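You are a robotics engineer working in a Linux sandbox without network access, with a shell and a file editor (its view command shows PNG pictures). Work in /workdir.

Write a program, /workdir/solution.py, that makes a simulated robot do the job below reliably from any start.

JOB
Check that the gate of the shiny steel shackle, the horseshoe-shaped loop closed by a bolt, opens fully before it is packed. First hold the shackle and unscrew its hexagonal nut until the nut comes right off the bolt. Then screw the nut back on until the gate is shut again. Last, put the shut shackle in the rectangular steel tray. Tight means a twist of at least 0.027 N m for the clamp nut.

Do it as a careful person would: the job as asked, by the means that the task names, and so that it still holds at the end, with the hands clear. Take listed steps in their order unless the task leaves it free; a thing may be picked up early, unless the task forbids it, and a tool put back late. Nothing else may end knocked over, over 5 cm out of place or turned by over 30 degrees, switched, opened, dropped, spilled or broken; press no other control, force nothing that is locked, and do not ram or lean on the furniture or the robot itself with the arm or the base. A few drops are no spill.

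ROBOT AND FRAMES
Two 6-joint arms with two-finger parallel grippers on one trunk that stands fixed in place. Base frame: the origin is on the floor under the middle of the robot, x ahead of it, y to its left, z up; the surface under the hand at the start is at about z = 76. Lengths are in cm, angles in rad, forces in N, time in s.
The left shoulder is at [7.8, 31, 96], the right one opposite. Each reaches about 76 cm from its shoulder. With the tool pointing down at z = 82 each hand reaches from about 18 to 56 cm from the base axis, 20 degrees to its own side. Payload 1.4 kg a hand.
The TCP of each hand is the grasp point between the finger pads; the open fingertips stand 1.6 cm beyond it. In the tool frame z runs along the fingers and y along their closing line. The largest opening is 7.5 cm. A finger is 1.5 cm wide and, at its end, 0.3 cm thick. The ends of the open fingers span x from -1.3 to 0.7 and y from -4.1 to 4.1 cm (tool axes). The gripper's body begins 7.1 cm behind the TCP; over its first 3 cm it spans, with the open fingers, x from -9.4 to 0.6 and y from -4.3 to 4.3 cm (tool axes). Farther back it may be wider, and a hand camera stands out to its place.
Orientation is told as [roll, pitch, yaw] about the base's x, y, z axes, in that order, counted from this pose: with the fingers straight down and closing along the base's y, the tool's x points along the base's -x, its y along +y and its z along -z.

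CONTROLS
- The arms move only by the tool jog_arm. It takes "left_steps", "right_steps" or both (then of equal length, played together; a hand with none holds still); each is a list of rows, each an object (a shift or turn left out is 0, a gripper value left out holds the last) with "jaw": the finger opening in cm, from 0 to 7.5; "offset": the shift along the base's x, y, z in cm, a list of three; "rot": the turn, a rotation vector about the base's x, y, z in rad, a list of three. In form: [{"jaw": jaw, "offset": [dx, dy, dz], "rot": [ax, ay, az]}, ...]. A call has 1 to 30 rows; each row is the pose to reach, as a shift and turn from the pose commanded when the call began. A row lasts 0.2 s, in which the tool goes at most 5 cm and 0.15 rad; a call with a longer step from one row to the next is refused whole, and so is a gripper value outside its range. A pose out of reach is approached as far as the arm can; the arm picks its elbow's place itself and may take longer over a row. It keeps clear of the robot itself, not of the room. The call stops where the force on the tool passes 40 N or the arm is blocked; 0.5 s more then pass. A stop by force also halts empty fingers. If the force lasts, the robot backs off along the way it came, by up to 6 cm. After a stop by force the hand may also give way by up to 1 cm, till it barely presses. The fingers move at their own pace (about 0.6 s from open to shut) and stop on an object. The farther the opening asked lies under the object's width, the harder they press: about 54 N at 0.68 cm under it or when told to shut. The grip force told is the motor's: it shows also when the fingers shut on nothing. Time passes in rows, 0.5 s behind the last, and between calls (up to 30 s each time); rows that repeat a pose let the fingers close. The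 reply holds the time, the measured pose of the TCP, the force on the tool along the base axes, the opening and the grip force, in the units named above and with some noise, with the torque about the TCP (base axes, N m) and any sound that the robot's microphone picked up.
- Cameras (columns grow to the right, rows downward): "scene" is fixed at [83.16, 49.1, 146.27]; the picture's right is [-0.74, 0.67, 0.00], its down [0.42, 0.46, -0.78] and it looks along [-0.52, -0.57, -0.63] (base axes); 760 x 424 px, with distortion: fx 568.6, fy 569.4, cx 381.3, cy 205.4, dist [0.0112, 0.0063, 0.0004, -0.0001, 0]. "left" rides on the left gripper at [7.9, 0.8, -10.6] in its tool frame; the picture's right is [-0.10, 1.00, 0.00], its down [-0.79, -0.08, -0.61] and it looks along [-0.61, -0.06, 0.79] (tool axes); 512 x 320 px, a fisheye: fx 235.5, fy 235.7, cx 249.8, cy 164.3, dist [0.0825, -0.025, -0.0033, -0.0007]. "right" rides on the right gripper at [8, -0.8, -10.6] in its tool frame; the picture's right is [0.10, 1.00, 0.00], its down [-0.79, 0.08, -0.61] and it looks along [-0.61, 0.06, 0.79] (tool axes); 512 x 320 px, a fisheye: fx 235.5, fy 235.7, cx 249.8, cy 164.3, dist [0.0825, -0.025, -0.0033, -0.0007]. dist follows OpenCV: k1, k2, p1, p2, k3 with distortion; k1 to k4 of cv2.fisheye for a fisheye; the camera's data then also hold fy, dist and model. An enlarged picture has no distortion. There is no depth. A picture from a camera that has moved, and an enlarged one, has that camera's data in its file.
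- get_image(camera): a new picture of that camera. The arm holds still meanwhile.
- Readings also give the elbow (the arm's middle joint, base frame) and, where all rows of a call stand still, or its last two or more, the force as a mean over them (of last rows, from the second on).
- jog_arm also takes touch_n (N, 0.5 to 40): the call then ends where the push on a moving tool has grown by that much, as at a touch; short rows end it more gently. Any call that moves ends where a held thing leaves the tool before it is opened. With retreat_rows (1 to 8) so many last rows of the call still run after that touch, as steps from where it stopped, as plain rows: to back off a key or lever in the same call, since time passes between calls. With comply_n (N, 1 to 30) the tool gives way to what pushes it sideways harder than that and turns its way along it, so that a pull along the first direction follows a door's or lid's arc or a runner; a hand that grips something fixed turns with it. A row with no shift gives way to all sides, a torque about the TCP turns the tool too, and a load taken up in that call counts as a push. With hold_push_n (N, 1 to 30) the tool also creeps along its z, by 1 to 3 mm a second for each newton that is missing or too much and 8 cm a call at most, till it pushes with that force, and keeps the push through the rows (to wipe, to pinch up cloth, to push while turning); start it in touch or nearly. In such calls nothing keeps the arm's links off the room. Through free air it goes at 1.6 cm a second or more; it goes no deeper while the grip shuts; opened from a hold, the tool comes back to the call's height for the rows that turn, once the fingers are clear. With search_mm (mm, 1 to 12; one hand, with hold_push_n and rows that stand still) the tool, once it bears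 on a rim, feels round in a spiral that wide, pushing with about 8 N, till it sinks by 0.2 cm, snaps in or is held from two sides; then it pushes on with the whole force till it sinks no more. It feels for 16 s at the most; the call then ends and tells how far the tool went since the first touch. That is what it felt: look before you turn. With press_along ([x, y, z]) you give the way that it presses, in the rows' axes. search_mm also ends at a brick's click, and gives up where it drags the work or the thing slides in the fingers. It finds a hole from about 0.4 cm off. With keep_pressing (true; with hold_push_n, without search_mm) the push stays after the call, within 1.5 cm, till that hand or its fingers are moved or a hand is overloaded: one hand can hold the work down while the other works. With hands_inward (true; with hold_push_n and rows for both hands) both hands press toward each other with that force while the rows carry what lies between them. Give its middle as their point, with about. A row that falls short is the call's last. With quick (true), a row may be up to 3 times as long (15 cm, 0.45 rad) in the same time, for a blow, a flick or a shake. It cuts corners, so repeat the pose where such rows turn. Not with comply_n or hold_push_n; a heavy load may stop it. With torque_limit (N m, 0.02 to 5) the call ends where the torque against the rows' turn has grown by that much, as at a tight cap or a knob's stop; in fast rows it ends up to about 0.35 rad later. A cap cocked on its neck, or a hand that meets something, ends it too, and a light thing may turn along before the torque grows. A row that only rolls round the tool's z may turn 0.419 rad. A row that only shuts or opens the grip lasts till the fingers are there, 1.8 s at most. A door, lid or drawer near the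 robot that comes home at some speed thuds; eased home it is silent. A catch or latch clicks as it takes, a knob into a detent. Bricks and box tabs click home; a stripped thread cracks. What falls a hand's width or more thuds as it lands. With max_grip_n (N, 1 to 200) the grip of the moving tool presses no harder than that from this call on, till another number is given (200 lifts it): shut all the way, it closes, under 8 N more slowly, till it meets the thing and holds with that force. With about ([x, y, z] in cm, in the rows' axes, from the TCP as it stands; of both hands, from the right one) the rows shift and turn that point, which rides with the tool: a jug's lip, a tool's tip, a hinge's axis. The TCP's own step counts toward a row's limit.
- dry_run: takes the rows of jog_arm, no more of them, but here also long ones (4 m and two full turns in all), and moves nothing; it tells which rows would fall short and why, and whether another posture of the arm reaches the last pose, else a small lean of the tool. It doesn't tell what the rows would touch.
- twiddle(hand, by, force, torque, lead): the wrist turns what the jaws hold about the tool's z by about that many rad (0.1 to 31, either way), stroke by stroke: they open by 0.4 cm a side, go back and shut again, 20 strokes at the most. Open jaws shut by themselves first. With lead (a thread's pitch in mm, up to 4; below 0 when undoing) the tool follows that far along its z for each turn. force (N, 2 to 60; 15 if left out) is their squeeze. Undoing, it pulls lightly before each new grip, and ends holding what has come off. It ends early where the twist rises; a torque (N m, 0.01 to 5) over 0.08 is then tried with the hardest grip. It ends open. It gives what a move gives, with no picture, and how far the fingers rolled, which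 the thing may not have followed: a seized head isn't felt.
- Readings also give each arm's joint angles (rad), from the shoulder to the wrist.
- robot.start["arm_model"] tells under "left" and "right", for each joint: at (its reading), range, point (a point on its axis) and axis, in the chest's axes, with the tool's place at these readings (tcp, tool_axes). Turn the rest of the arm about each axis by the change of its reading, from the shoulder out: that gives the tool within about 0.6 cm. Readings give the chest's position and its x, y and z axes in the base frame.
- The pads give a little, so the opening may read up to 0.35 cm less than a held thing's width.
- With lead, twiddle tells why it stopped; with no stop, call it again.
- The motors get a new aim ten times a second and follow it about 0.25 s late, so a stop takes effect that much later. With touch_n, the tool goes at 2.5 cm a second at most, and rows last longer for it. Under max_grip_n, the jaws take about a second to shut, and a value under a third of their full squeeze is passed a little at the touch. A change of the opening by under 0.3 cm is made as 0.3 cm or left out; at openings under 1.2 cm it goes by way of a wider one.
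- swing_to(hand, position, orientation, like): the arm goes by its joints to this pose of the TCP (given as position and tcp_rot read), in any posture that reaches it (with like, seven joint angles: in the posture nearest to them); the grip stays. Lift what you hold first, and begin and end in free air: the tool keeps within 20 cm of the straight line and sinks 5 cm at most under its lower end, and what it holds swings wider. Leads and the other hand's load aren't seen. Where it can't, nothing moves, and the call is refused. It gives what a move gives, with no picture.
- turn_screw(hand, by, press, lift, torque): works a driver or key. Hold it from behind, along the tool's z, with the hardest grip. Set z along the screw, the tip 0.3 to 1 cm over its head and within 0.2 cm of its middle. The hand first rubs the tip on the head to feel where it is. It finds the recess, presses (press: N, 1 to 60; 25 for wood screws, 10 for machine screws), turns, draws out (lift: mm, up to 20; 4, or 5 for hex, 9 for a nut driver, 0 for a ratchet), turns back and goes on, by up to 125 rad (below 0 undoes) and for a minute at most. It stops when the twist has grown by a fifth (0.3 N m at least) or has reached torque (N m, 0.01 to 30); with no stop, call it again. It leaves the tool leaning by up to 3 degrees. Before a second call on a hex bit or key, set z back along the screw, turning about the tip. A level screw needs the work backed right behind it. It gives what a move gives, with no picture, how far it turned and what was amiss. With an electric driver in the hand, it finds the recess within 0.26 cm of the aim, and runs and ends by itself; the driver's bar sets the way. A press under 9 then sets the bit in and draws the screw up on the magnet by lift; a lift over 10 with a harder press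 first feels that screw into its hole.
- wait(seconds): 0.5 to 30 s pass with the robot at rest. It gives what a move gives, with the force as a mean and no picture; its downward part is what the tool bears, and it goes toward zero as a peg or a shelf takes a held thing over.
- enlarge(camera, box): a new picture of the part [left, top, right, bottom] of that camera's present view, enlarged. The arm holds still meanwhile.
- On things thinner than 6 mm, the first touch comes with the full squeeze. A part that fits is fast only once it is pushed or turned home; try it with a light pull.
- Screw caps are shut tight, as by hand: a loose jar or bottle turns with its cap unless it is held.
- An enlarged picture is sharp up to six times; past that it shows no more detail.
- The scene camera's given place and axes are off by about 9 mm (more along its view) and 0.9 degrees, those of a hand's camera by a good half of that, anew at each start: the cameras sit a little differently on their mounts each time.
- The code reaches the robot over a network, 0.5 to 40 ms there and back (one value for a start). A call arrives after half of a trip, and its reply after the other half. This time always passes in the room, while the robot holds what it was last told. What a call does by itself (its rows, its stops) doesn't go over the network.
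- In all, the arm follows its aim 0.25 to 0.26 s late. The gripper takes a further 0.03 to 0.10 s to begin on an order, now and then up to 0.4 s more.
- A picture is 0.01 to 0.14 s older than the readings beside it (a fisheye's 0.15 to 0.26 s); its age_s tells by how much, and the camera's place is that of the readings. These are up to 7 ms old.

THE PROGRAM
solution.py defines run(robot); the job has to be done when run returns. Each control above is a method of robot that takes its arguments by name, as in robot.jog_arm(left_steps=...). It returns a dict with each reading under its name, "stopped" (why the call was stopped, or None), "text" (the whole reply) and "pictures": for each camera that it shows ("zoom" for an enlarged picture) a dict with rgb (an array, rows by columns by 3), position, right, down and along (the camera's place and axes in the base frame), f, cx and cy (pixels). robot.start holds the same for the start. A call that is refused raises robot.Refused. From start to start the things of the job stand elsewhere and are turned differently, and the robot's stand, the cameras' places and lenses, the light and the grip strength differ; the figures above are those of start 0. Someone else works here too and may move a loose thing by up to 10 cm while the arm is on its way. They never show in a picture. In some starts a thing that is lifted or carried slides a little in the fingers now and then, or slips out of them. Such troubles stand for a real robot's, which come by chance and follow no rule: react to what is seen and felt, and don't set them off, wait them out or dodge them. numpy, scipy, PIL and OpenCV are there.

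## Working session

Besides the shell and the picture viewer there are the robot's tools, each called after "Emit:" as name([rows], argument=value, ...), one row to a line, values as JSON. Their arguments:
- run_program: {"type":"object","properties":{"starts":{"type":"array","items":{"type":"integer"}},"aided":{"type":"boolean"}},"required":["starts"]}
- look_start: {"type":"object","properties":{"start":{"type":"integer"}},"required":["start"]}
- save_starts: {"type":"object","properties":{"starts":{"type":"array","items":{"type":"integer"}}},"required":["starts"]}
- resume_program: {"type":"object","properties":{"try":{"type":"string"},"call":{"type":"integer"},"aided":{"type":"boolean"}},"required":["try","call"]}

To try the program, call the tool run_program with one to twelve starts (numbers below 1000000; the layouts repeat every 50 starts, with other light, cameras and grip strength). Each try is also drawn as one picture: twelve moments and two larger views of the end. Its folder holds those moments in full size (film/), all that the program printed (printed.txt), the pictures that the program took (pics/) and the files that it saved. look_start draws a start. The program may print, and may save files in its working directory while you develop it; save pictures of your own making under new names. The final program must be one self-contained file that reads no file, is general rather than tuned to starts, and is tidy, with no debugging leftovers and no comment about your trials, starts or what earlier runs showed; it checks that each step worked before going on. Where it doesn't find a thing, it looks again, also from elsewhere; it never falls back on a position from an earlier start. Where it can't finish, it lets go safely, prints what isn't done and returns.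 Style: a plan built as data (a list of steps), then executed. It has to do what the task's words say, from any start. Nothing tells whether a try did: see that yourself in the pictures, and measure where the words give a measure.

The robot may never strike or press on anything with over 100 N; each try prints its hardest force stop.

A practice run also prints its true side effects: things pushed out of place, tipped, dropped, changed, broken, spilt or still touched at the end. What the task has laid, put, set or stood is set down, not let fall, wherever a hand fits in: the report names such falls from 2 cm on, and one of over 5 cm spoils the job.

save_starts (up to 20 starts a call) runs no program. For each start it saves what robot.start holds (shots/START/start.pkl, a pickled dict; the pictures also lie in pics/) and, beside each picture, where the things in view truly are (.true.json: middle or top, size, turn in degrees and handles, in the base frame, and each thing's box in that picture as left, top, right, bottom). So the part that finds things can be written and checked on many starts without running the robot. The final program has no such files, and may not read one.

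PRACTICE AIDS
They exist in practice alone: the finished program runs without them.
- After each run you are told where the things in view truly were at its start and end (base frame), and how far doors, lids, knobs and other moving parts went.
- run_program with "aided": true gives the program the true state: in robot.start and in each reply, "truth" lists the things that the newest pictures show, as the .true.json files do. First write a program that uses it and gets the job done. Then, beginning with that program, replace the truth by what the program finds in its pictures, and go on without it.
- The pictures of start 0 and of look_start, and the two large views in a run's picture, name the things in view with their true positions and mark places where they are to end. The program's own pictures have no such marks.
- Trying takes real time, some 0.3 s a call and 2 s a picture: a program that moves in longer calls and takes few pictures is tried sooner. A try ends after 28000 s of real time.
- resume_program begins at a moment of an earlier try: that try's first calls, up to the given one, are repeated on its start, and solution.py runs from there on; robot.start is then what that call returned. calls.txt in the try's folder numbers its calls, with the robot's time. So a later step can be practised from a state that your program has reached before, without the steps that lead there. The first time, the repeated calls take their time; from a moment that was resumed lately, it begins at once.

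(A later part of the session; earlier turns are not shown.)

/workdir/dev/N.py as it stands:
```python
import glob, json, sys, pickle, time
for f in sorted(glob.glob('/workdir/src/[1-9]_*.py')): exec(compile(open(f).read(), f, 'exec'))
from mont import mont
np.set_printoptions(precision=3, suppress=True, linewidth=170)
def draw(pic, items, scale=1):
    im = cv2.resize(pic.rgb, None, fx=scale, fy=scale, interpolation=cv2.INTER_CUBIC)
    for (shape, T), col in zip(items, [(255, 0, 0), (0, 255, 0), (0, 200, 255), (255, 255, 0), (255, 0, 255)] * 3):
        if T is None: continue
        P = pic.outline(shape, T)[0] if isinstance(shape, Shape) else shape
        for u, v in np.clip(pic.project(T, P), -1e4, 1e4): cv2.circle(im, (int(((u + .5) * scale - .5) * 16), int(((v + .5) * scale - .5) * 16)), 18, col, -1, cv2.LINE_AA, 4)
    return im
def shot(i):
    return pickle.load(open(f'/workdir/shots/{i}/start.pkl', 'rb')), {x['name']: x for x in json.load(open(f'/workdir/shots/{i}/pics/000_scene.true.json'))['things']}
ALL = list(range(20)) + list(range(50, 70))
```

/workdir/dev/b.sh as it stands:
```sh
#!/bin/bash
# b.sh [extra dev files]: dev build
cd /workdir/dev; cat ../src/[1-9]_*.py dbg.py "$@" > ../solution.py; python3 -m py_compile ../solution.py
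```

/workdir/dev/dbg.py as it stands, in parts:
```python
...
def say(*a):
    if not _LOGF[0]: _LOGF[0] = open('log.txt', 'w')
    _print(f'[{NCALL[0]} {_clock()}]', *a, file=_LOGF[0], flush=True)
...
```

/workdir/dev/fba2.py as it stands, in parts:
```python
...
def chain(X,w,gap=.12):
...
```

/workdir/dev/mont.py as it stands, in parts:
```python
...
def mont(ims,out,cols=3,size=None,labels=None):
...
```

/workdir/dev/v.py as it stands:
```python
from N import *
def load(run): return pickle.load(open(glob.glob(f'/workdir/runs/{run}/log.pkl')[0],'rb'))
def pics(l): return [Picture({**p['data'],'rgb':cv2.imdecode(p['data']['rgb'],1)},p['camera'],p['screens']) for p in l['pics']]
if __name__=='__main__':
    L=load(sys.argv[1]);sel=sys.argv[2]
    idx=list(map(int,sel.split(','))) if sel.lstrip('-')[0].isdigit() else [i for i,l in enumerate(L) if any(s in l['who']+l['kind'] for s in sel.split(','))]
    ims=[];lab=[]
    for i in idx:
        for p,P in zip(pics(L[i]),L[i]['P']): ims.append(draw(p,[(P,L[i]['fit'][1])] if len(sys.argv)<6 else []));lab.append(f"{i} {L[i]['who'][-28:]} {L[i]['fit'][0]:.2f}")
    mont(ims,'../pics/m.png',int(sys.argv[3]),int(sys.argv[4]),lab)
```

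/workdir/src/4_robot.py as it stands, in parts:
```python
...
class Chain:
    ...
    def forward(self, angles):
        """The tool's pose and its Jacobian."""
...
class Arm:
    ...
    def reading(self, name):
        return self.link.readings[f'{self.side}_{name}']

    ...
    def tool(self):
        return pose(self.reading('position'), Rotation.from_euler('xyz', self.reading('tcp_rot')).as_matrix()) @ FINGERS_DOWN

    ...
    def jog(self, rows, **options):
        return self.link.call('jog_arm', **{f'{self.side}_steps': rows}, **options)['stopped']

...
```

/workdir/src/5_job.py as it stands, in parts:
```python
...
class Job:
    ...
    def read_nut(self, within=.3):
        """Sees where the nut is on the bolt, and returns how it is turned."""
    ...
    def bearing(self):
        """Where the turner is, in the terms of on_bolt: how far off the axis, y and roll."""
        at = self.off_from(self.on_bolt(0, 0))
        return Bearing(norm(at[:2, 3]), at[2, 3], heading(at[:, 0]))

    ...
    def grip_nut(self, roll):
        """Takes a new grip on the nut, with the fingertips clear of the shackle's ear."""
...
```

Emit:
run_program(starts=[0,2,3,4,5,7,8,9,10,11,12,13])

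```text
start 0: the program ran to its end; ended at 572 s after 334 calls; force stops 0; side effects: gate clamp is still touched; picture: runs/028_start0/film.png
truly, at the start (base frame, cm): gate clamp middle [53.5, 6.1, 77.4], turned 0.0 degrees; steel tray middle [36.2, -14.1, 78.0], turned 22.0 degrees; rusty plate middle [43.4, -40.9, 76.1], turned -135.0 degrees; scrap plate middle [49.8, -34.4, 76.1], turned -135.0 degrees; angle iron middle [55.9, -28.8, 77.7], turned 126.0 degrees; clamp nut middle [50.2, 3.9, 77.6], turned 0.0 degrees; stone chip middle [59.4, -26.8, 76.8], turned -104.0 degrees; stone chip middle [61.0, -23.5, 76.7], turned -78.0 degrees; stone chip middle [62.0, -29.8, 76.5], turned -125.0 degrees; stone chip middle [63.7, -23.8, 76.4], turned -62.0 degrees; stone chip middle [63.9, -27.3, 76.3], turned -29.0 degrees; cement flake middle [59.6, -38.4, 76.2], turned -46.0 degrees
truly, at the end (base frame, cm): gate clamp middle [40.8, -7.2, 87.9], turned -49.0 degrees; steel tray middle [36.2, -14.1, 78.0], turned 22.0 degrees; clamp nut middle [37.0, -6.2, 88.7], turned 125.0 degrees; stone chip middle [61.0, -23.5, 76.7], turned -78.0 degrees; angle iron middle [55.9, -28.8, 77.7], turned 126.0 degrees; stone chip middle [59.4, -26.8, 76.8], turned -104.0 degrees; stone chip middle [63.7, -23.8, 76.4], turned -62.0 degrees; stone chip middle [67.3, -18.6, 76.3], turned -170.0 degrees; scrap plate middle [49.8, -34.4, 76.1], turned -135.0 degrees; stone chip middle [63.9, -27.3, 76.3], turned -29.0 degrees; stone chip middle [62.0, -29.8, 76.5], turned -125.0 degrees; stone chip middle [67.8, -24.3, 76.3], turned -85.0 degrees; stone chip middle [72.0, -14.2, 76.4], turned 155.0 degrees; stone chip middle [66.9, -27.4, 76.3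], turned -46.0 degrees; rusty plate middle [43.4, -40.9, 76.1], turned -135.0 degrees; stone chip middle [65.0, -31.7, 76.4], turned -41.0 degrees
[332] Could not lay the shackle in the tray: the tray has been moved.
[333] Could not lay the shackle in the tray: the tray is out of reach.
[334] Could not lay the shackle in the tray: the tray is out of reach.
[334] real 745 cpu 43

start 2: the program ran to its end; ended at 532 s after 282 calls; force stops 0; side effects: gate clamp is still touched; picture: runs/028_start2/film.png
truly, at the start (base frame, cm): gate clamp middle [57.1, 2.6, 77.4], turned 0.0 degrees; steel tray middle [40.0, -14.9, 78.0], turned -113.0 degrees; rusty plate middle [46.9, -44.4, 76.1], turned -135.0 degrees; scrap plate middle [53.3, -38.0, 76.1], turned -135.0 degrees; angle iron middle [59.4, -32.4, 77.7], turned 126.0 degrees; clamp nut middle [53.8, 0.4, 77.6], turned 0.0 degrees; stone chip middle [63.0, -30.4, 76.8], turned -104.0 degrees; stone chip middle [64.6, -27.0, 76.7], turned -78.0 degrees; stone chip middle [65.5, -33.4, 76.5], turned -125.0 degrees; stone chip middle [67.2, -27.3, 76.4], turned -62.0 degrees; stone chip middle [67.4, -30.8, 76.3], turned -29.0 degrees; stone chip middle [68.6, -35.3, 76.4], turned -41.0 degrees; cement flake middle [59.8, -49.2, 76.1], turned -5.0 degrees; stone chip middle [70.9, -22.1, 76.3], turned -170.0 degrees; stone chip middle [70.4, -30.9, 76.3], turned -46.0 degrees; cement flake middle [58.4, -51.3, 76.2], turned -32.0 degrees
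truly, at the end (base frame, cm): gate clamp middle [37.8, -12.3, 90.9], turned -52.0 degrees; steel tray middle [40.0, -14.9, 78.0], turned -113.0 degrees; clamp nut middle [34.1, -11.0, 91.1], turned -52.0 degrees; rusty plate middle [46.9, -44.4, 76.1], turned -135.0 degrees; angle iron middle [59.4, -32.4, 77.7], turned 126.0 degrees; scrap plate middle [53.3, -38.0, 76.1], turned -135.0 degrees; stone chip middle [64.6, -27.0, 76.7], turned -78.0 degrees; stone chip middle [63.0, -30.4, 76.8], turned -104.0 degrees; stone chip middle [67.2, -27.3, 76.4], turned -62.0 degrees; stone chip middle [70.9, -22.1, 76.3], turned -170.0 degrees; stone chip middle [65.5, -33.4, 76.5], turned -125.0 degrees; stone chip middle [67.4, -30.8, 76.3], turned -29.0 degrees; cement flake middle [58.4, -51.3, 76.2], turned -32.0 degrees; cement flake middle [59.8, -49.2, 76.1], turned -5.0 degrees; cement flake middle [56.1, -56.7, 76.2], turned 3.0 degrees; stone chip middle [71.4, -27.8, 76.3], turned -85.0 degrees
[280] Could not lay the shackle in the tray: the tray has been moved.
[281] Could not lay the shackle in the tray: the tray is out of reach.
[282] Could not lay the shackle in the tray: the tray is out of reach.
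[282] real 673 cpu 37

start 3: the program ran to its end; ended at 579 s after 324 calls; force stops 0; side effects: gate clamp is still touched; picture: runs/028_start3/film.png
truly, at the start (base frame, cm): gate clamp middle [60.6, 6.1, 77.4], turned 0.0 degrees; steel tray middle [38.4, -21.3, 78.0], turned -126.0 degrees; rusty plate middle [50.4, -40.9, 76.1], turned -135.0 degrees; clamp nut middle [57.3, 3.9, 77.6], turned 0.0 degrees; scrap plate middle [56.9, -34.4, 76.1], turned -135.0 degrees; angle iron middle [62.9, -28.8, 77.7], turned 126.0 degrees; stone chip middle [66.5, -26.8, 76.8], turned -104.0 degrees
truly, at the end (base frame, cm): gate clamp middle [36.4, -16.6, 90.4], turned -55.0 degrees; steel tray middle [38.4, -21.3, 78.0], turned -126.0 degrees; clamp nut middle [32.8, -15.1, 90.8], turned 124.0 degrees; rusty plate middle [50.4, -40.9, 76.1], turned -135.0 degrees; scrap plate middle [56.9, -34.4, 76.1], turned -135.0 degrees; angle iron middle [62.9, -28.8, 77.7], turned 126.0 degrees; stone chip middle [66.5, -26.8, 76.8], turned -104.0 degrees; stone chip middle [68.1, -23.5, 76.7], turned -78.0 degrees; stone chip middle [69.0, -29.8, 76.5], turned -125.0 degrees; stone chip middle [70.7, -23.8, 76.4], turned -62.0 degrees; polish tin middle [25.5, -66.5, 77.4], turned -135.0 degrees; stone chip middle [71.0, -27.3, 76.3], turned -29.0 degrees; cement flake middle [66.6, -38.4, 76.2], turned -46.0 degrees; cement flake middle [61.9, -47.8, 76.2], turned -32.0 degrees; cement flake middle [59.7, -53.2, 76.2], turned 3.0 degrees; cement flake middle [63.3, -45.6, 76.1], turned -5.0 degrees
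[322] Could not lay the shackle in the tray: the tray has been moved.
[323] Could not lay the shackle in the tray: the tray is out of reach.
[324] Could not lay the shackle in the tray: the tray is out of reach.
[324] real 748 cpu 38

start 4: the program ran to its end; ended at 598 s after 341 calls; force stops 0; side effects: gate clamp is still touched; picture: runs/028_start4/film.png
truly, at the start (base frame, cm): gate clamp middle [53.5, 6.1, 77.4], turned 0.0 degrees; steel tray middle [33.9, -15.8, 78.0], turned -177.0 degrees; clamp nut middle [50.2, 3.9, 77.6], turned 0.0 degrees; angle iron middle [55.9, -28.8, 77.7], turned 126.0 degrees; scrap plate middle [49.8, -34.4, 76.1], turned -135.0 degrees; rusty plate middle [43.4, -40.9, 76.1], turned -135.0 degrees; stone chip middle [59.4, -26.8, 76.8], turned -104.0 degrees; stone chip middle [61.0, -23.5, 76.7], turned -78.0 degrees; stone chip middle [63.7, -23.8, 76.4], turned -62.0 degrees; stone chip middle [62.0, -29.8, 76.5], turned -125.0 degrees; stone chip middle [63.9, -27.3, 76.3], turned -29.0 degrees; stone chip middle [67.3, -18.6, 76.3], turned -170.0 degrees; stone chip middle [65.0, -31.7, 76.4], turned -41.0 degrees; stone chip middle [66.9, -27.4, 76.3], turned -46.0 degrees; stone chip middle [67.8, -24.3, 76.3], turned -85.0 degrees
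truly, at the end (base frame, cm): gate clamp middle [33.0, -14.2, 87.6], turned -56.0 degrees; steel tray middle [33.9, -15.8, 78.0], turned -177.0 degrees; clamp nut middle [29.4, -12.7, 88.3], turned 123.0 degrees; rusty plate middle [43.4, -40.9, 76.1], turned -135.0 degrees; angle iron middle [55.9, -28.8, 77.7], turned 126.0 degrees; scrap plate middle [49.8, -34.4, 76.1], turned -135.0 degrees; stone chip middle [59.4, -26.8, 76.8], turned -104.0 degrees; cement flake middle [47.0, -51.2, 76.2], turned -16.0 degrees; stone chip middle [61.0, -23.5, 76.7], turned -78.0 degrees; stone chip middle [63.7, -23.8, 76.4], turned -62.0 degrees; stone chip middle [62.0, -29.8, 76.5], turned -125.0 degrees; cement flake middle [54.9, -47.8, 76.2], turned -32.0 degrees; cement flake middle [56.2, -45.6, 76.1], turned -5.0 degrees; stone chip middle [63.9, -27.3, 76.3], turned -29.0 degrees; cement flake middle [59.6, -38.4, 76.2], turned -46.0 degrees; stone chip middle [67.3, -18.6, 76.3], turned -170.0 degrees
[294] Could not tighten the nut: the nut did not stay against its seat.
[338] Could not lay the shackle in the tray: the tray has been moved.
[340] Could not lay the shackle in the tray: the tray is out of reach.
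[341] Could not lay the shackle in the tray: the tray is out of reach.
[341] real 765 cpu 37

start 5: the program ran to its end; ended at 597 s after 344 calls; force stops 0; side effects: gate clamp is still touched; picture: runs/028_start5/film.png
truly, at the start (base frame, cm): gate clamp middle [57.1, 16.7, 77.4], turned 0.0 degrees; steel tray middle [42.9, -3.1, 78.0], turned -39.0 degrees; rusty plate middle [46.9, -30.3, 76.1], turned -135.0 degrees; scrap plate middle [53.3, -23.8, 76.1], turned -135.0 degrees; angle iron middle [59.4, -18.2, 77.7], turned 126.0 degrees; stone chip middle [63.0, -16.2, 76.8], turned -104.0 degrees; stone chip middle [64.6, -12.9, 76.7], turned -78.0 degrees
truly, at the end (base frame, cm): gate clamp middle [42.6, -3.5, 90.8], turned -44.0 degrees; steel tray middle [42.9, -3.1, 78.0], turned -39.0 degrees; clamp nut middle [38.7, -2.8, 90.7], turned 135.0 degrees; angle iron middle [59.4, -18.2, 77.7], turned 126.0 degrees; scrap plate middle [53.3, -23.8, 76.1], turned -135.0 degrees; stone chip middle [63.0, -16.2, 76.8], turned -104.0 degrees; stone chip middle [64.6, -12.9, 76.7], turned -78.0 degrees; rusty plate middle [46.9, -30.3, 76.1], turned -135.0 degrees; cement flake middle [50.6, -40.6, 76.2], turned -16.0 degrees; stone chip middle [67.2, -13.2, 76.4], turned -62.0 degrees; stone chip middle [65.5, -19.2, 76.5], turned -125.0 degrees; polish tin middle [21.9, -55.9, 77.4], turned -135.0 degrees; stone chip middle [67.4, -16.7, 76.3], turned -29.0 degrees; stone chip middle [70.9, -8.0, 76.3], turned -170.0 degrees; cement flake middle [54.3, -45.8, 76.1], turned 26.0 degrees; gear wheel middle [48.9, -58.9, 80.0], turned -135.0 degrees
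[342] Could not lay the shackle in the tray: the tray has been moved.
[343] Could not lay the shackle in the tray: the tray is out of reach.
[344] Could not lay the shackle in the tray: the tray is out of reach.
[344] real 791 cpu 36

start 7: the program ran to its end; ended at 581 s after 376 calls; force stops 0; side effects: gate clamp is still touched; picture: runs/028_start7/film.png
truly, at the start (base frame, cm): gate clamp middle [53.5, 6.1, 77.4], turned 0.0 degrees; steel tray middle [35.4, -13.1, 78.0], turned -84.0 degrees; rusty plate middle [43.4, -40.9, 76.1], turned -135.0 degrees; scrap plate middle [49.8, -34.4, 76.1], turned -135.0 degrees; clamp nut middle [50.2, 3.9, 77.6], turned 0.0 degrees; angle iron middle [55.9, -28.8, 77.7], turned 126.0 degrees; stone chip middle [59.4, -26.8, 76.8], turned -104.0 degrees; stone chip middle [61.0, -23.5, 76.7], turned -78.0 degrees; stone chip middle [62.0, -29.8, 76.5], turned -125.0 degrees; cement flake middle [59.6, -38.4, 76.2], turned -46.0 degrees; stone chip middle [67.3, -18.6, 76.3], turned -170.0 degrees
truly, at the end (base frame, cm): gate clamp middle [52.4, 4.5, 86.6], turned -37.0 degrees; steel tray middle [35.4, -13.1, 78.0], turned -84.0 degrees; clamp nut middle [48.6, 5.1, 87.5], turned -44.0 degrees; stone chip middle [72.0, -14.2, 76.4], turned 155.0 degrees; stone chip middle [61.0, -23.5, 76.7], turned -78.0 degrees; stone chip middle [83.7, 3.5, 76.3], turned 24.0 degrees; sheet offcut middle [85.2, 7.1, 76.1], turned -135.0 degrees; stone chip middle [59.4, -26.8, 76.8], turned -104.0 degrees; stone chip middle [86.2, 2.7, 76.4], turned -77.0 degrees; angle iron middle [55.9, -28.8, 77.7], turned 126.0 degrees; stone chip middle [62.0, -29.8, 76.5], turned -125.0 degrees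; stone chip middle [89.4, 5.8, 76.6], turned -46.0 degrees; cement flake middle [75.6, -27.8, 76.2], turned -37.0 degrees; scrap plate middle [49.8, -34.4, 76.1], turned -135.0 degrees; pliers handle middle [86.1, -21.3, 76.6], turned to 0.0 degrees (shut 0.0, open 32.0); cement flake middle [59.6, -38.4, 76.2], turned -46.0 degrees
truly, parts that move: pliers handle turns from 0 (shut) to 32 (open) degrees: 0 at the start, 0 to 0 on the way, 0 at the end
[309] Could not tighten the nut: the nut did not stay against its seat.
[344] Could not tighten the nut: the nut did not stay against its seat.
[376] Could not tighten the nut: the nut did not stay against its seat.
[376] real 750 cpu 22

start 8: the program crashed; ended at 563 s after 315 calls; force stops 0; side effects: none; picture: runs/028_start8/film.png
truly, at the start (base frame, cm): gate clamp middle [60.6, 13.2, 77.4], turned 0.0 degrees; steel tray middle [41.8, -6.2, 78.0], turned 89.0 degrees; rusty plate middle [50.4, -33.8, 76.1], turned -135.0 degrees; clamp nut middle [57.3, 11.0, 77.6], turned 0.0 degrees; scrap plate middle [56.9, -27.4, 76.1], turned -135.0 degrees; angle iron middle [62.9, -21.8, 77.7], turned 126.0 degrees
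truly, at the end (base frame, cm): gate clamp middle [42.2, -6.6, 77.8], turned -48.0 degrees; steel tray middle [41.8, -6.2, 78.0], turned 89.0 degrees; clamp nut middle [38.4, -5.6, 78.0], turned -48.0 degrees; angle iron middle [62.9, -21.8, 77.7], turned 126.0 degrees; scrap plate middle [56.9, -27.4, 76.1], turned -135.0 degrees; stone chip middle [66.5, -19.8, 76.8], turned -104.0 degrees; stone chip middle [68.1, -16.4, 76.7], turned -78.0 degrees; rusty plate middle [50.4, -33.8, 76.1], turned -135.0 degrees; stone chip middle [70.7, -16.7, 76.4], turned -62.0 degrees; stone chip middle [69.0, -22.8, 76.5], turned -125.0 degrees; stone chip middle [71.0, -20.2, 76.3], turned -29.0 degrees; polish tin middle [25.5, -59.4, 77.4], turned -135.0 degrees; stone chip middle [74.4, -11.5, 76.3], turned -170.0 degrees; stone chip middle [74.9, -17.2, 76.3], turned -85.0 degrees; stone chip middle [73.9, -20.3, 76.3], turned -46.0 degrees; stone chip middle [72.1, -24.7, 76.4], turned -41.0 degrees
[312] Could not see that it lies in the tray: the shackle is not within the walls.
[314] real 691 cpu 21
Traceback (most recent call last):
  File "solution.py", line 1158, in run
    step.action(job)
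    ~~~~~~~~~~~^^^^^
  File "solution.py", line 1229, in act
    def act(j): _state(s.name); say('STEP', s.name); return s.action(j)
                                                            ~~~~~~~~^^^
  File "solution.py", line 1104, in confirm
    raise Setback('the shackle is not within the walls')
<run_path>.Setback: the shackle is not within the walls

During handling of the above exception, another exception occurred:

Traceback (most recent call last):
  File "solution.py", line 1247, in run
    try: _run(robot)
         ~~~~^^^^^^^
  File "solution.py", line 1166, in run
    job.take_stock()
    ~~~~~~~~~~~~~~^^
  File "solution.py", line 1126, in take_stock
    self.stand_off(arm, PARKED)
    ~~~~~~~~~~~~~~^^^^^^^^^^^^^
  File "solution.py", line 812, in stand_off
    arm.rise(CLEAR_HEIGHT)
    ~~~~~~~~^^^^^^^^^^^^^^
  File "solution.py", line 616, in rise
    self.move(self.chain.within_reach(shifted(z=height - self.tool[2, 3]) @ self.tool), 1.2)
    ~~~~~~~~~^^^^^^^^^^^^^^^^^^^^^^^^^^^^^^^^^^^^^^^^^^^^^^^^^^^^^^^^^^^^^^^^^^^^^^^^^^^^^^^
  File "solution.py", line 604, in move
    self.follow(poses[k:k + 29], touching)
    ~~~~~~~~~~~^^^^^^^^^^^^^^^^^^^^^^^^^^^
  File "solution.py", line 584, in follow
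    stopped = self.jog([dict(offset=aim[:3].tolist(), rot=aim[3:].tolist()) for aim in aims], **options)
  File "solution.py", line 562, in jog
    return self.link.call('jog_arm', **{f'{self.side}_steps': rows}, **options)['stopped']
           ~~~~~~~~~~~~~~^^^^^^^^^^^^^^^^^^^^^^^^^^^^^^^^^^^^^^^^^^^^^^^^^^^^^^
  File "solution.py", line 1184, in call
    r = _call(self, control, **a); NCALL[0] += 1
  File "solution.py", line 453, in call
    reply = getattr(self.robot, control)(**arguments)
Refused: row 1 steps farther than a row can; nothing moved

start 9: the program ran to its end; ended at 594 s after 337 calls; force stops 0; side effects: gate clamp is still touched; picture: runs/028_start9/film.png
truly, at the start (base frame, cm): gate clamp middle [57.1, 2.6, 77.4], turned 0.0 degrees; steel tray middle [40.0, -19.7, 78.0], turned 138.0 degrees; clamp nut middle [53.8, 0.4, 77.6], turned 0.0 degrees; rusty plate middle [46.9, -44.4, 76.1], turned -135.0 degrees; scrap plate middle [53.3, -38.0, 76.1], turned -135.0 degrees; angle iron middle [59.4, -32.4, 77.7], turned 126.0 degrees; stone chip middle [63.0, -30.4, 76.8], turned -104.0 degrees; stone chip middle [64.6, -27.0, 76.7], turned -78.0 degrees
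truly, at the end (base frame, cm): gate clamp middle [40.1, -19.7, 86.9], turned -49.0 degrees; steel tray middle [40.0, -19.7, 78.0], turned 138.0 degrees; clamp nut middle [36.2, -18.6, 86.7], turned 128.0 degrees; angle iron middle [59.4, -32.4, 77.7], turned 126.0 degrees; scrap plate middle [53.3, -38.0, 76.1], turned -135.0 degrees; stone chip middle [63.0, -30.4, 76.8], turned -104.0 degrees; stone chip middle [64.6, -27.0, 76.7], turned -78.0 degrees; rusty plate middle [46.9, -44.4, 76.1], turned -135.0 degrees; stone chip middle [65.5, -33.4, 76.5], turned -125.0 degrees; stone chip middle [70.9, -22.1, 76.3], turned -170.0 degrees; cement flake middle [63.1, -41.9, 76.2], turned -46.0 degrees; stone chip middle [70.4, -30.9, 76.3], turned -46.0 degrees; stone chip middle [71.4, -27.8, 76.3], turned -85.0 degrees; cement flake middle [50.6, -54.7, 76.2], turned -16.0 degrees; cement flake middle [59.8, -49.2, 76.1], turned -5.0 degrees; stone chip middle [75.5, -17.7, 76.4], turned 155.0 degrees
truly, parts that move: pliers handle turns from 0 (shut) to 32 (open) degrees: 0 at the start, 0 to 0 on the way, 0 at the end
[334] Could not lay the shackle in the tray: the tray has been moved.
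[336] Could not lay the shackle in the tray: the tray is out of reach.
[337] Could not lay the shackle in the tray: the tray is out of reach.
[337] real 808 cpu 52

start 10: the program ran to its end; ended at 610 s after 389 calls; force stops 0; side effects: none; picture: runs/028_start10/film.png
truly, at the start (base frame, cm): gate clamp middle [57.1, 9.6, 77.4], turned 0.0 degrees; steel tray middle [43.5, -12.2, 78.0], turned 54.0 degrees; rusty plate middle [46.9, -37.3, 76.1], turned -135.0 degrees; scrap plate middle [53.3, -30.9, 76.1], turned -135.0 degrees; angle iron middle [59.4, -25.3, 77.7], turned 126.0 degrees; clamp nut middle [53.8, 7.5, 77.6], turned 0.0 degrees; stone chip middle [63.0, -23.3, 76.8], turned -104.0 degrees; stone chip middle [64.6, -19.9, 76.7], turned -78.0 degrees; stone chip middle [65.5, -26.3, 76.5], turned -125.0 degrees; stone chip middle [67.2, -20.2, 76.4], turned -62.0 degrees
truly, at the end (base frame, cm): gate clamp middle [44.9, -11.1, 77.8], turned -52.0 degrees; steel tray middle [43.5, -12.2, 78.0], turned 54.0 degrees; rusty plate middle [46.9, -37.3, 76.1], turned -135.0 degrees; scrap plate middle [53.3, -30.9, 76.1], turned -135.0 degrees; cement flake middle [58.4, -44.2, 76.2], turned -32.0 degrees; polish tin middle [21.9, -62.9, 77.4], turned -135.0 degrees; cement flake middle [59.8, -42.1, 76.1], turned -5.0 degrees; angle iron middle [59.4, -25.3, 77.7], turned 126.0 degrees; clamp nut middle [41.2, -9.8, 78.0], turned -52.0 degrees; gear wheel middle [48.9, -65.9, 80.0], turned -135.0 degrees; cement flake middle [60.2, -51.0, 76.2], turned -10.0 degrees; cement flake middle [63.1, -34.9, 76.2], turned -46.0 degrees; stone chip middle [64.1, -39.6, 76.4], turned -112.0 degrees; cement flake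 middle [62.8, -49.2, 76.2], turned -24.0 degrees; wax tin middle [28.7, -71.1, 77.7], turned -135.0 degrees; cement flake middle [64.2, -46.4, 76.2], turned -57.0 degrees
[325] Could not tighten the nut: the nut did not stay against its seat.
[389] real 754 cpu 23

start 11: the program ran to its end; ended at 577 s after 346 calls; force stops 0; side effects: gate clamp is still touched; picture: runs/028_start11/film.png
truly, at the start (base frame, cm): gate clamp middle [64.1, 9.7, 77.4], turned 0.0 degrees; steel tray middle [45.6, -8.8, 78.0], turned 107.0 degrees; rusty plate middle [54.0, -37.3, 76.1], turned -135.0 degrees; clamp nut middle [60.8, 7.5, 77.6], turned 0.0 degrees; scrap plate middle [60.4, -30.9, 76.1], turned -135.0 degrees; angle iron middle [66.5, -25.3, 77.7], turned 126.0 degrees
truly, at the end (base frame, cm): gate clamp middle [45.7, -10.8, 90.3], turned -46.0 degrees; steel tray middle [45.6, -8.8, 78.0], turned 107.0 degrees; clamp nut middle [41.8, -9.9, 90.6], turned 135.0 degrees; angle iron middle [66.5, -25.3, 77.7], turned 126.0 degrees; scrap plate middle [60.4, -30.9, 76.1], turned -135.0 degrees; stone chip middle [70.0, -23.3, 76.8], turned -104.0 degrees; stone chip middle [71.7, -19.9, 76.7], turned -78.0 degrees; rusty plate middle [54.0, -37.3, 76.1], turned -135.0 degrees; stone chip middle [74.3, -20.2, 76.4], turned -62.0 degrees; stone chip middle [72.6, -26.3, 76.5], turned -125.0 degrees; stone chip middle [74.5, -23.7, 76.3], turned -29.0 degrees; polish tin middle [29.0, -62.9, 77.4], turned -135.0 degrees; stone chip middle [77.9, -15.0, 76.3], turned -170.0 degrees; cement flake middle [57.6, -47.6, 76.2], turned -16.0 degrees; stone chip middle [77.5, -23.8, 76.3], turned -46.0 degrees; stone chip middle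 [78.4, -20.7, 76.3], turned -85.0 degrees
[344] Could not lay the shackle in the tray: the tray has been moved.
[345] Could not lay the shackle in the tray: the tray is out of reach.
[346] Could not lay the shackle in the tray: the tray is out of reach.
[346] real 772 cpu 36

start 12: the program ran to its end; ended at 656 s after 422 calls; force stops 0; side effects: gate clamp is still touched; picture: runs/028_start12/film.png
truly, at the start (base frame, cm): gate clamp middle [57.1, 9.6, 77.4], turned 0.0 degrees; steel tray middle [41.8, -8.7, 78.0], turned 115.0 degrees; clamp nut middle [53.8, 7.4, 77.6], turned 0.0 degrees; rusty plate middle [46.9, -37.3, 76.1], turned -135.0 degrees; scrap plate middle [53.3, -30.9, 76.1], turned -135.0 degrees; angle iron middle [59.4, -25.3, 77.7], turned 126.0 degrees; stone chip middle [63.0, -23.3, 76.8], turned -104.0 degrees; stone chip middle [64.6, -20.0, 76.7], turned -78.0 degrees; stone chip middle [67.2, -20.2, 76.4], turned -62.0 degrees; stone chip middle [65.5, -26.3, 76.5], turned -125.0 degrees; stone chip middle [67.4, -23.7, 76.3], turned -29.0 degrees
truly, at the end (base frame, cm): gate clamp middle [40.3, -8.3, 86.9], turned -41.0 degrees; steel tray middle [41.8, -8.7, 78.0], turned 115.0 degrees; clamp nut middle [36.5, -7.9, 87.8], turned 45.0 degrees; angle iron middle [59.4, -25.3, 77.7], turned 126.0 degrees; rusty plate middle [46.9, -37.3, 76.1], turned -135.0 degrees; scrap plate middle [53.3, -30.9, 76.1], turned -135.0 degrees; stone chip middle [64.6, -20.0, 76.7], turned -78.0 degrees; stone chip middle [63.0, -23.3, 76.8], turned -104.0 degrees; stone chip middle [67.2, -20.2, 76.4], turned -62.0 degrees; cement flake middle [50.6, -47.7, 76.2], turned -16.0 degrees; stone chip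 middle [65.5, -26.3, 76.5], turned -125.0 degrees; stone chip middle [67.4, -23.7, 76.3], turned -29.0 degrees; stone chip middle [70.9, -15.1, 76.3], turned -170.0 degrees; stone chip middle [71.4, -20.7, 76.3], turned -85.0 degrees; stone chip middle [70.4, -23.8, 76.3], turned -46.0 degrees; stone chip middle [68.6, -28.2, 76.4], turned -41.0 degrees
[324] Could not tighten the nut: the nut did not stay against its seat.
[363] Could not tighten the nut: the nut did not stay against its seat.
[418] Could not lay the shackle in the tray: the tray has been moved.
[420] Could not lay the shackle in the tray: the tray is out of reach.
[422] Could not lay the shackle in the tray: the tray is out of reach.
[422] real 804 cpu 40

start 13: the program ran to its end; ended at 616 s after 353 calls; force stops 0; side effects: none; picture: runs/028_start13/film.png
truly, at the start (base frame, cm): gate clamp middle [53.5, 6.1, 77.4], turned 0.0 degrees; steel tray middle [33.8, -17.7, 78.0], turned -101.0 degrees; rusty plate middle [43.4, -40.9, 76.1], turned -135.0 degrees; scrap plate middle [49.8, -34.4, 76.1], turned -135.0 degrees; angle iron middle [55.9, -28.8, 77.7], turned 126.0 degrees; clamp nut middle [50.2, 3.9, 77.6], turned 0.0 degrees; stone chip middle [59.4, -26.8, 76.8], turned -104.0 degrees; stone chip middle [61.0, -23.5, 76.7], turned -78.0 degrees; stone chip middle [62.0, -29.8, 76.5], turned -125.0 degrees; stone chip middle [63.7, -23.8, 76.4], turned -62.0 degrees
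truly, at the end (base frame, cm): gate clamp middle [32.1, -19.9, 77.8], turned -63.0 degrees; steel tray middle [33.8, -17.7, 78.0], turned -101.0 degrees; rusty plate middle [43.4, -40.9, 76.1], turned -135.0 degrees; scrap plate middle [49.8, -34.4, 76.1], turned -135.0 degrees; clamp nut middle [28.6, -18.0, 78.0], turned 117.0 degrees; angle iron middle [55.9, -28.8, 77.7], turned 126.0 degrees; cement flake middle [54.9, -47.8, 76.2], turned -32.0 degrees; cement flake middle [56.2, -45.6, 76.1], turned -5.0 degrees; cement flake middle [59.6, -38.4, 76.2], turned -46.0 degrees; stone chip middle [60.6, -43.2, 76.4], turned -112.0 degrees; stone chip middle [59.4, -26.8, 76.8], turned -104.0 degrees; cement flake middle [56.7, -54.5, 76.2], turned -10.0 degrees; cement flake middle [59.3, -52.7, 76.2], turned -24.0 degrees; cement flake middle [60.7, -49.9, 76.2], turned -57.0 degrees; stone chip middle [62.0, -29.8, 76.5], turned -125.0 degrees; polish tin middle [18.4, -66.5, 77.4], turned -135.0 degrees
[353] real 744 cpu 21
```

```bash
cd /workdir/runs; for r in 028_*; do echo "$r $(grep -o 'SLIPON [A-Z]' $r/log.txt | cut -c8 | tr -d '\n') PULL $(grep -o 'PULL [A-Z]' $r/log.txt | cut -c6| tr -d '\n') $(grep HELD $r/log.txt | sed -n '1p;$p' | cut -d'[' -f3 | cut -d']' -f1| tr -s ' \n' ' ')"; done; grep -h TRAY 028_start{0,5,8,10}/log.txt; sed -n '/STEP tighten/,$p' 028_start7/log.txt | grep -v 'sight\|check_hold\|HELD' | cut -c1-100 | head -24;  cd ../dev; python3 - <<'E'
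from v import *
ims=[];lab=[]
for r in (0,5,8,10,9):
    L=load(f'028_start{r}'); ii=[i for i,l in enumerate(L) if l['kind']=='tray' and l['pics'][0]['data'].get('model')=='fisheye']
    for i in ii[:1 if r in (5,) else 3 if r==8 else 2][-2:]: ims.append(draw(pics(L[i])[0],[(L[i]['P'][0],L[i]['fit'][1])]));lab.append(f"{r} {i} {L[i]['fit'][0]:.2f}")
mont(ims,'../pics/m.png',3,480,lab)
E
```

```text
028_start0 T PULL FFTF  0. 0. 0.099 -0.006 -0.002 0.022 -0.014 0.002 0.091 -0.003 -0.034 0.021 
028_start10 T PULL FTF -0.106 -0.001 -0.134 0.002 0.003 0.001 -0.104 0.001 -0.137 0. -0.024 -0. 
028_start11 T PULL FFTF -0.343 0.003 -0.251 0.003 0.206 0.005 -0.327 0.001 -0.285 0.001 0.181 0.004 
028_start12 T PULL FFTF -0.053 -0.006 -0.148 -0.001 -0.001 -0.002 -0.056 -0.004 -0.151 -0.001 -0.024 -0.007 
028_start13 T PULL FFTF  0.008 -0.003 0.09 -0.004 -0.001 -0. -0.013 -0.001 0.08 -0.001 -0.065 -0.011 
028_start2 T PULL FTF  0.131 -0.002 0.175 0.003 -0.013 0.013 0.136 -0. 0.182 0.001 -0.059 0.023 
028_start3 T PULL FFTF -0.013 -0.001 0.074 -0.003 0.095 0. -0.009 -0.002 0.065 -0.001 0.063 -0.002 
028_start4 T PULL FFTF -0.097 -0.001 -0.05 0.001 -0.006 -0.012 -0.104 -0. -0.056 0.001 -0.05 -0.02 
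028_start5 T PULL FFTF  0.039 -0.004 -0.053 0.002 -0. -0.014 -0.02 -0.003 -0.08 -0. -0.089 -0.046 
028_start7 T PULL FTF -0.111 -0.004 -0.021 -0.004 0.001 -0.002 -0.111 -0.003 -0.028 -0.001 -0.03 -0.006 
028_start8 T PULL FTF -0.097 -0.005 -0.006 0. 0.001 0.002 -0.113 -0.004 -0.016 0. -0.018 -0.003 
028_start9 T PULL FFTF  0.038 -0. -0.32 -0.002 -0.003 0.017 0.041 0.002 -0.326 -0.001 -0.058 0.015 
[1 0.0]   #0 TRAY scene 0.70 [ 37.475 -13.225  76.     -0.017   0.008   0.382]
[325 551.8]   #122 TRAY scene 0.50 None
[327 554.6]   #123 TRAY right 0.72 [ 36.254 -14.087  74.661  -0.006   0.027   0.401]
[332 559.2]   #126 TRAY left 0.73 [ 86.007 -32.525  76.468   0.016  -0.017   2.448]
[1 0.0]   #0 TRAY scene 0.77 [43.308 -3.341 76.     0.036  0.04   2.436]
[336 581.3]   #121 TRAY scene 0.57 [43.236 -3.362 76.     0.011 -0.009  2.443]
[342 586.2]   #125 TRAY left 0.72 [ 65.325 -32.795  75.944   0.128   0.137   1.878]
[1 0.0]   #0 TRAY scene 0.74 [41.622 -7.576 76.     0.003  0.032  1.582]
[282 529.2]   #109 TRAY scene 0.42 None
[284 532.1]   #110 TRAY right 0.72 [43.15  -4.95  75.986 -0.048 -0.049  1.535]
[289 536.3]   #113 TRAY left 0.49 None
[290 536.3]   #114 TRAY scene 0.70 [41.639 -7.626 76.     0.     0.035  1.586]
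[293 538.7]   #116 TRAY left 0.47 None
[294 538.7]   #117 TRAY scene 0.67 [41.575 -7.682 76.     0.004  0.052  1.583]
[312 558.0]   #119 TRAY left 0.57 [ 54.082 -36.529  75.116  -0.013  -0.1     1.616]
[1 0.0]   #0 TRAY scene 0.80 [ 44.164 -11.18   76.      0.002   0.004   0.961]
[362 574.7]   #132 TRAY scene 0.78 [ 44.143 -11.233  76.      0.012   0.003   0.961]
[367 579.3]   #135 TRAY left 0.59 [ 43.355 -12.401  75.864   0.003   0.014   1.005]
[370 581.6]   #137 TRAY left 0.54 [ 43.363 -12.566  75.933  -0.011   0.015   1.001]
[388 604.5]   #139 TRAY left 0.64 [ 43.295 -12.442  75.931  -0.002   0.018   1.002]
[289 515.3] STEP tighten the nut
[293 517.8]      bearing [ 0.354 -3.913 -0.701]
[298 520.9]      bearing [ 0.162 -3.849 -0.701]
[300 520.9]   #112 NUT 0.54 [-0.001 -2.599 -0.002  0.     0.243  0.   ]
[302 524.3]    >> ['stopped in row 4 (right hand): the torque grew by the amount asked; the commande
[302 524.3] TURNED True -2.597 1.55 5.61
[303 524.3]      bearing [ 0.033 -3.849 -0.624]
[306 525.7]   #115 NUT 0.55 [ 0.    -2.604  0.001  0.     0.27  -0.   ]
[309 527.0]   #117 NUT 0.52 [-0.001 -2.603 -0.001  0.     0.202  0.   ]
[309 527.0] Could not tighten the nut: the nut did not stay against its seat.
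[311 531.1] STEP bring the free hand to the nut
[319 537.1]      bearing [ 2.201 -9.877  0.467]
[321 539.0]      bearing [ 0.583 -6.912  0.509]
[324 541.9]      bearing [ 0.051 -5.817  0.498]
[324 541.9] Done: bring the free hand to the nut.
[324 541.9] STEP tighten the nut
[329 547.0]      bearing [ 0.427 -3.675 -0.699]
[333 549.4]      bearing [ 0.149 -3.791 -0.701]
[335 549.4]   #126 NUT 0.53 [-0.001 -2.6   -0.001  0.     0.201  0.   ]
[337 552.0]    >> ['stopped in row 3 (right hand): the torque grew by the amount asked; the commande
[337 552.0] TURNED True -2.599 1.55 5.61
[338 552.0]      bearing [ 0.08  -3.792 -0.664]
[341 553.4]   #129 NUT 0.55 [ 0.    -2.605  0.001  0.     0.269 -0.   ]
[344 554.6]   #131 NUT 0.55 [ 0.    -2.602  0.001  0.     0.198  0.   ]
```

View /workdir/pics/m.png

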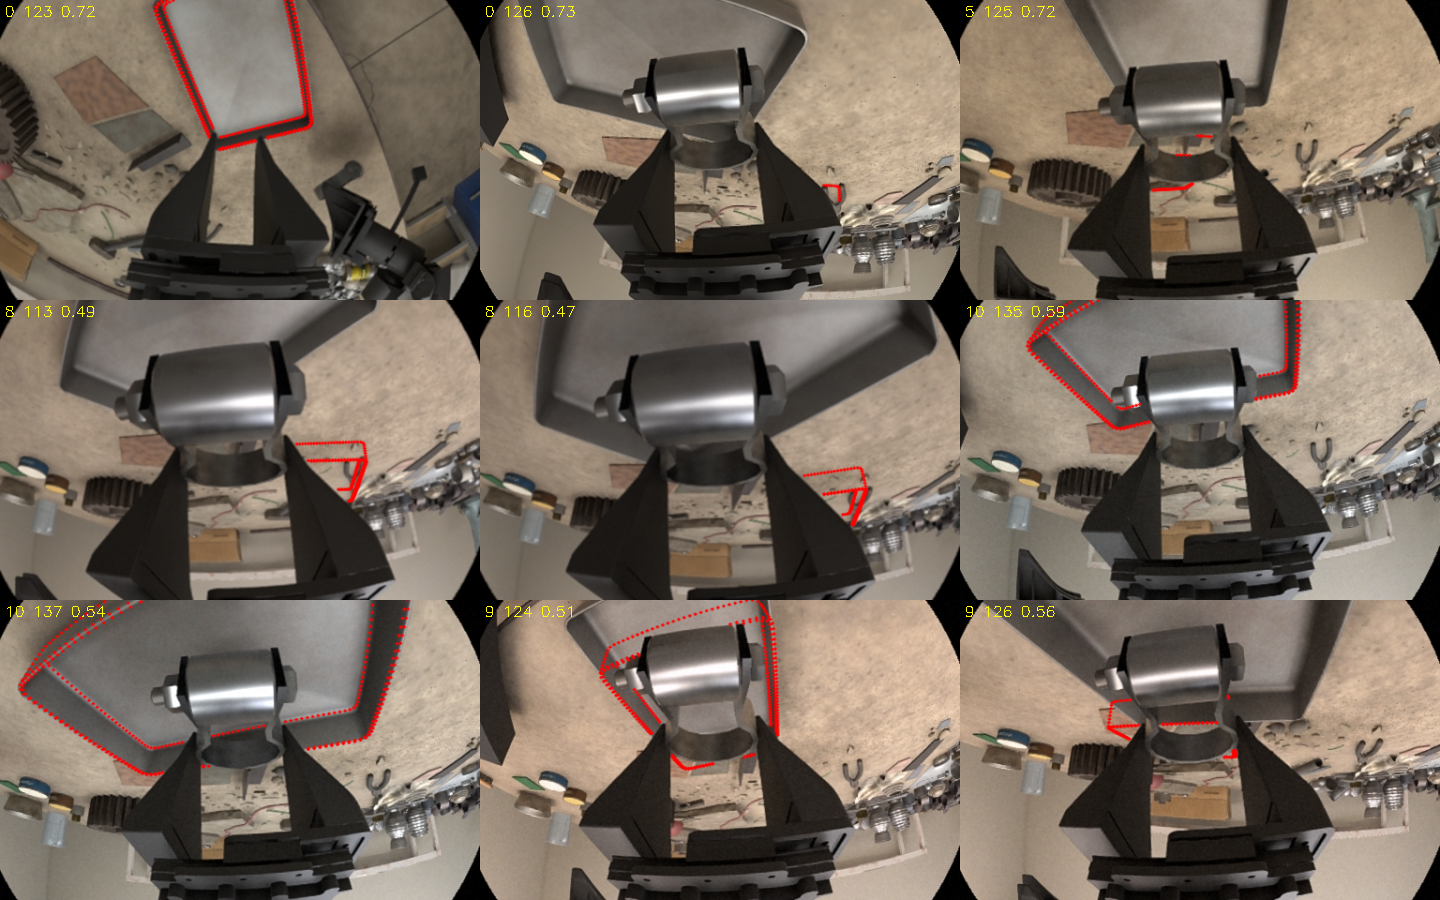

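```bash
cd /workdir/dev; ls ../runs/028_start7/*.pkl; for r in ../runs/028_*; do echo $r $(sed -n '/STEP tighten/,$p' $r/log.txt | grep 'NUT' | tr -d '[]' | awk '{print $10}'); done; cat > x6.py <<'E'
RESUME = ('028_start7', 289)
def exp(self):
    t = self.turner
    def rep(tag):
        t.jog([dict()] * 8); m = np.array(t.reading('moment')) @ t.tool[:3, 2]
        say('M', tag, f'{m:.3f} lag {(t.command - t.angles)[5]:.3f} roll {self.bearing().roll:.3f} open {t.opening} phase {self.read_nut():.3f}')
    def twist(d):
        t.jog([dict(rot=(t.tool[:3, 2] * d * k / 2).tolist()) for k in (1, 2)]); t.command = t.command + [0, 0, 0, 0, 0, d * np.sign(t.chain.forward(t.command)[1][3:, 5] @ t.tool[:3, 2])]
    self.grip_nut(-.7); rep('grip')
    for d in [.02] * 10 + [-.02] * 16 + [-.05] * 5 + [.03] * 18: twist(d); rep(d)
    raise SystemExit
PLAN = [PLAN[0]._replace(action=exp, gives='x', needed_for='x')]
E
./b.sh x6.py
```

```text
../runs/028_start7/log.pkl
../runs/028_start7/state_0.pkl
../runs/028_start7/state_1.pkl
../runs/028_start7/state_13.pkl
../runs/028_start7/state_142.pkl
../runs/028_start7/state_148.pkl
../runs/028_start7/state_166.pkl
../runs/028_start7/state_289.pkl
../runs/028_start7/state_3.pkl
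../runs/028_start7/state_30.pkl
../runs/028_start7/state_311.pkl
../runs/028_start7/state_324.pkl
../runs/028_start7/state_346.pkl
../runs/028_start7/state_360.pkl
../runs/028_start7/state_44.pkl
../runs/028_start0 0.522 0.557 0.55
../runs/028_start10 0.274 0.351 0.284 0.342 0.35 0.284
../runs/028_start11 0.022 0.038 0.03
../runs/028_start12 0.221 0.342 0.267 0.262 0.334 0.26 0.261 0.335 0.325
../runs/028_start13 0.297 0.255 0.306
../runs/028_start2 0.177 0.153 0.189
../runs/028_start3 0.61 0.637 0.626
../runs/028_start4 0.384 0.481 0.399 0.405 0.407 0.4
../runs/028_start5 0.132 0.177 0.169
../runs/028_start7 0.243 0.27 0.202 0.201 0.269 0.198 0.201 0.269 0.201
../runs/028_start8 0.167 0.296 0.257
../runs/028_start9 0.417 0.445 0.439
```

Emit:
resume_program(try="028_start7", call=289)

```text
start 7: the program ran to its end; ended at 678 s after 208 calls; force stops 0; side effects: gate clamp is still touched; gate clamp/cap is still touched; picture: runs/029_start7/film.png
truly, at the start (base frame, cm): gate clamp middle [53.5, 6.1, 77.4], turned 0.0 degrees; steel tray middle [35.4, -13.1, 78.0], turned -84.0 degrees; rusty plate middle [43.4, -40.9, 76.1], turned -135.0 degrees; scrap plate middle [49.8, -34.4, 76.1], turned -135.0 degrees; clamp nut middle [50.2, 3.9, 77.6], turned 0.0 degrees; angle iron middle [55.9, -28.8, 77.7], turned 126.0 degrees; stone chip middle [59.4, -26.8, 76.8], turned -104.0 degrees; stone chip middle [61.0, -23.5, 76.7], turned -78.0 degrees; stone chip middle [62.0, -29.8, 76.5], turned -125.0 degrees; cement flake middle [59.6, -38.4, 76.2], turned -46.0 degrees; stone chip middle [67.3, -18.6, 76.3], turned -170.0 degrees
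truly, at the end (base frame, cm): gate clamp middle [52.6, 4.6, 86.1], turned -37.0 degrees; steel tray middle [35.4, -13.1, 78.0], turned -84.0 degrees; clamp nut middle [48.8, 5.2, 87.0], turned -44.0 degrees; stone chip middle [72.0, -14.2, 76.4], turned 155.0 degrees; stone chip middle [61.0, -23.5, 76.7], turned -78.0 degrees; stone chip middle [83.7, 3.5, 76.3], turned 24.0 degrees; sheet offcut middle [85.2, 7.1, 76.1], turned -135.0 degrees; stone chip middle [59.4, -26.8, 76.8], turned -104.0 degrees; stone chip middle [86.2, 2.7, 76.4], turned -77.0 degrees; angle iron middle [55.9, -28.8, 77.7], turned 126.0 degrees; stone chip middle [62.0, -29.8, 76.5], turned -125.0 degrees; stone chip middle [89.4, 5.8, 76.6], turned -46.0 degrees; cement flake middle [75.6, -27.8, 76.2], turned -37.0 degrees; scrap plate middle [49.8, -34.4, 76.1], turned -135.0 degrees; pliers handle middle [86.1, -21.3, 76.6], turned to 0.0 degrees (shut 0.0, open 32.0); cement flake middle [59.6, -38.4, 76.2], turned -46.0 degrees
truly, parts that move: pliers handle turns from 0 (shut) to 32 (open) degrees: 0 at the start, 0 to 0 on the way, 0 at the end
[497] real 245 cpu 8
```

```bash
cd /workdir/runs; grep '] M \|>>' 029_start7/log.txt | cut -d']' -f2
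```

```text
 M grip -0.013 lag -0.002 roll -0.701 open 1.55 phase 0.241
 M 0.02 -0.109 lag 0.012 roll -0.694 open 1.55 phase 0.247
 M 0.02 -0.091 lag 0.019 roll -0.681 open 1.55 phase 0.193
 M 0.02 -0.136 lag 0.019 roll -0.660 open 1.55 phase 0.200
 M 0.02 -0.159 lag 0.024 roll -0.644 open 1.55 phase 0.201
 M 0.02 -0.146 lag 0.029 roll -0.629 open 1.55 phase 0.203
 M 0.02 -0.202 lag 0.029 roll -0.609 open 1.55 phase 0.204
 M 0.02 -0.253 lag 0.032 roll -0.591 open 1.55 phase 0.206
 M 0.02 -0.250 lag 0.036 roll -0.574 open 1.55 phase 0.206
 M 0.02 -0.248 lag 0.038 roll -0.556 open 1.55 phase 0.207
 M 0.02 -0.252 lag 0.039 roll -0.534 open 1.55 phase 0.208
 M -0.02 -0.138 lag 0.021 roll -0.537 open 1.55 phase 0.265
 M -0.02 -0.038 lag 0.004 roll -0.541 open 1.55 phase 0.261
 M -0.02 0.078 lag -0.005 roll -0.552 open 1.55 phase 0.255
 M -0.02 0.096 lag -0.011 roll -0.567 open 1.55 phase 0.181
 M -0.02 0.096 lag -0.006 roll -0.592 open 1.55 phase 0.223
 M -0.02 0.131 lag -0.007 roll -0.612 open 1.55 phase 0.142
 M -0.02 0.111 lag -0.010 roll -0.630 open 1.55 phase 0.124
 M -0.02 0.092 lag -0.013 roll -0.648 open 1.55 phase 0.168
 M -0.02 0.112 lag -0.010 roll -0.671 open 1.55 phase 0.083
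 M -0.02 0.091 lag -0.015 roll -0.687 open 1.55 phase 0.070
 M -0.02 0.119 lag -0.013 roll -0.711 open 1.55 phase 0.107
 M -0.02 0.165 lag -0.014 roll -0.729 open 1.55 phase 0.029
 M -0.02 0.094 lag -0.014 roll -0.750 open 1.55 phase 0.071
 M -0.02 0.107 lag -0.014 roll -0.770 open 1.55 phase -0.011
 M -0.02 0.051 lag -0.015 roll -0.791 open 1.55 phase 0.029
 M -0.02 0.102 lag -0.016 roll -0.811 open 1.55 phase 0.007
 M -0.05 0.102 lag -0.017 roll -0.861 open 1.55 phase 1.004
 M -0.05 0.062 lag -0.016 roll -0.914 open 1.55 phase 0.868
 M -0.05 0.053 lag -0.019 roll -0.962 open 1.55 phase 0.831
 M -0.05 0.115 lag -0.017 roll -1.016 open 1.55 phase 0.850
 M -0.05 0.065 lag -0.020 roll -1.063 open 1.55 phase 0.791
 M 0.03 -0.036 lag -0.004 roll -1.049 open 1.55 phase 0.796
 M 0.03 -0.062 lag 0.001 roll -1.023 open 1.55 phase 0.748
 M 0.03 -0.088 lag 0.005 roll -0.997 open 1.55 phase 0.861
 M 0.03 -0.044 lag 0.001 roll -0.961 open 1.55 phase 0.833
 M 0.03 -0.100 lag 0.005 roll -0.936 open 1.55 phase 0.850
 M 0.03 -0.129 lag 0.008 roll -0.907 open 1.55 phase 0.947
 M 0.03 -0.089 lag 0.007 roll -0.877 open 1.55 phase 0.982
 M 0.03 -0.060 lag 0.011 roll -0.850 open 1.55 phase -0.032
 M 0.03 -0.103 lag 0.010 roll -0.817 open 1.55 phase 0.984
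 M 0.03 -0.079 lag 0.009 roll -0.785 open 1.55 phase 0.034
 M 0.03 -0.120 lag 0.013 roll -0.758 open 1.55 phase 0.006
 M 0.03 -0.124 lag 0.016 roll -0.730 open 1.55 phase 0.091
 M 0.03 -0.104 lag 0.015 roll -0.698 open 1.55 phase 0.125
 M 0.03 -0.098 lag 0.016 roll -0.668 open 1.55 phase 0.158
 M 0.03 -0.134 lag 0.020 roll -0.640 open 1.55 phase 0.128
 M 0.03 -0.129 lag 0.017 roll -0.606 open 1.55 phase 0.224
 M 0.03 -0.122 lag 0.022 roll -0.580 open 1.55 phase 0.254
 M 0.03 -0.265 lag 0.037 roll -0.563 open 1.55 phase 0.205
```

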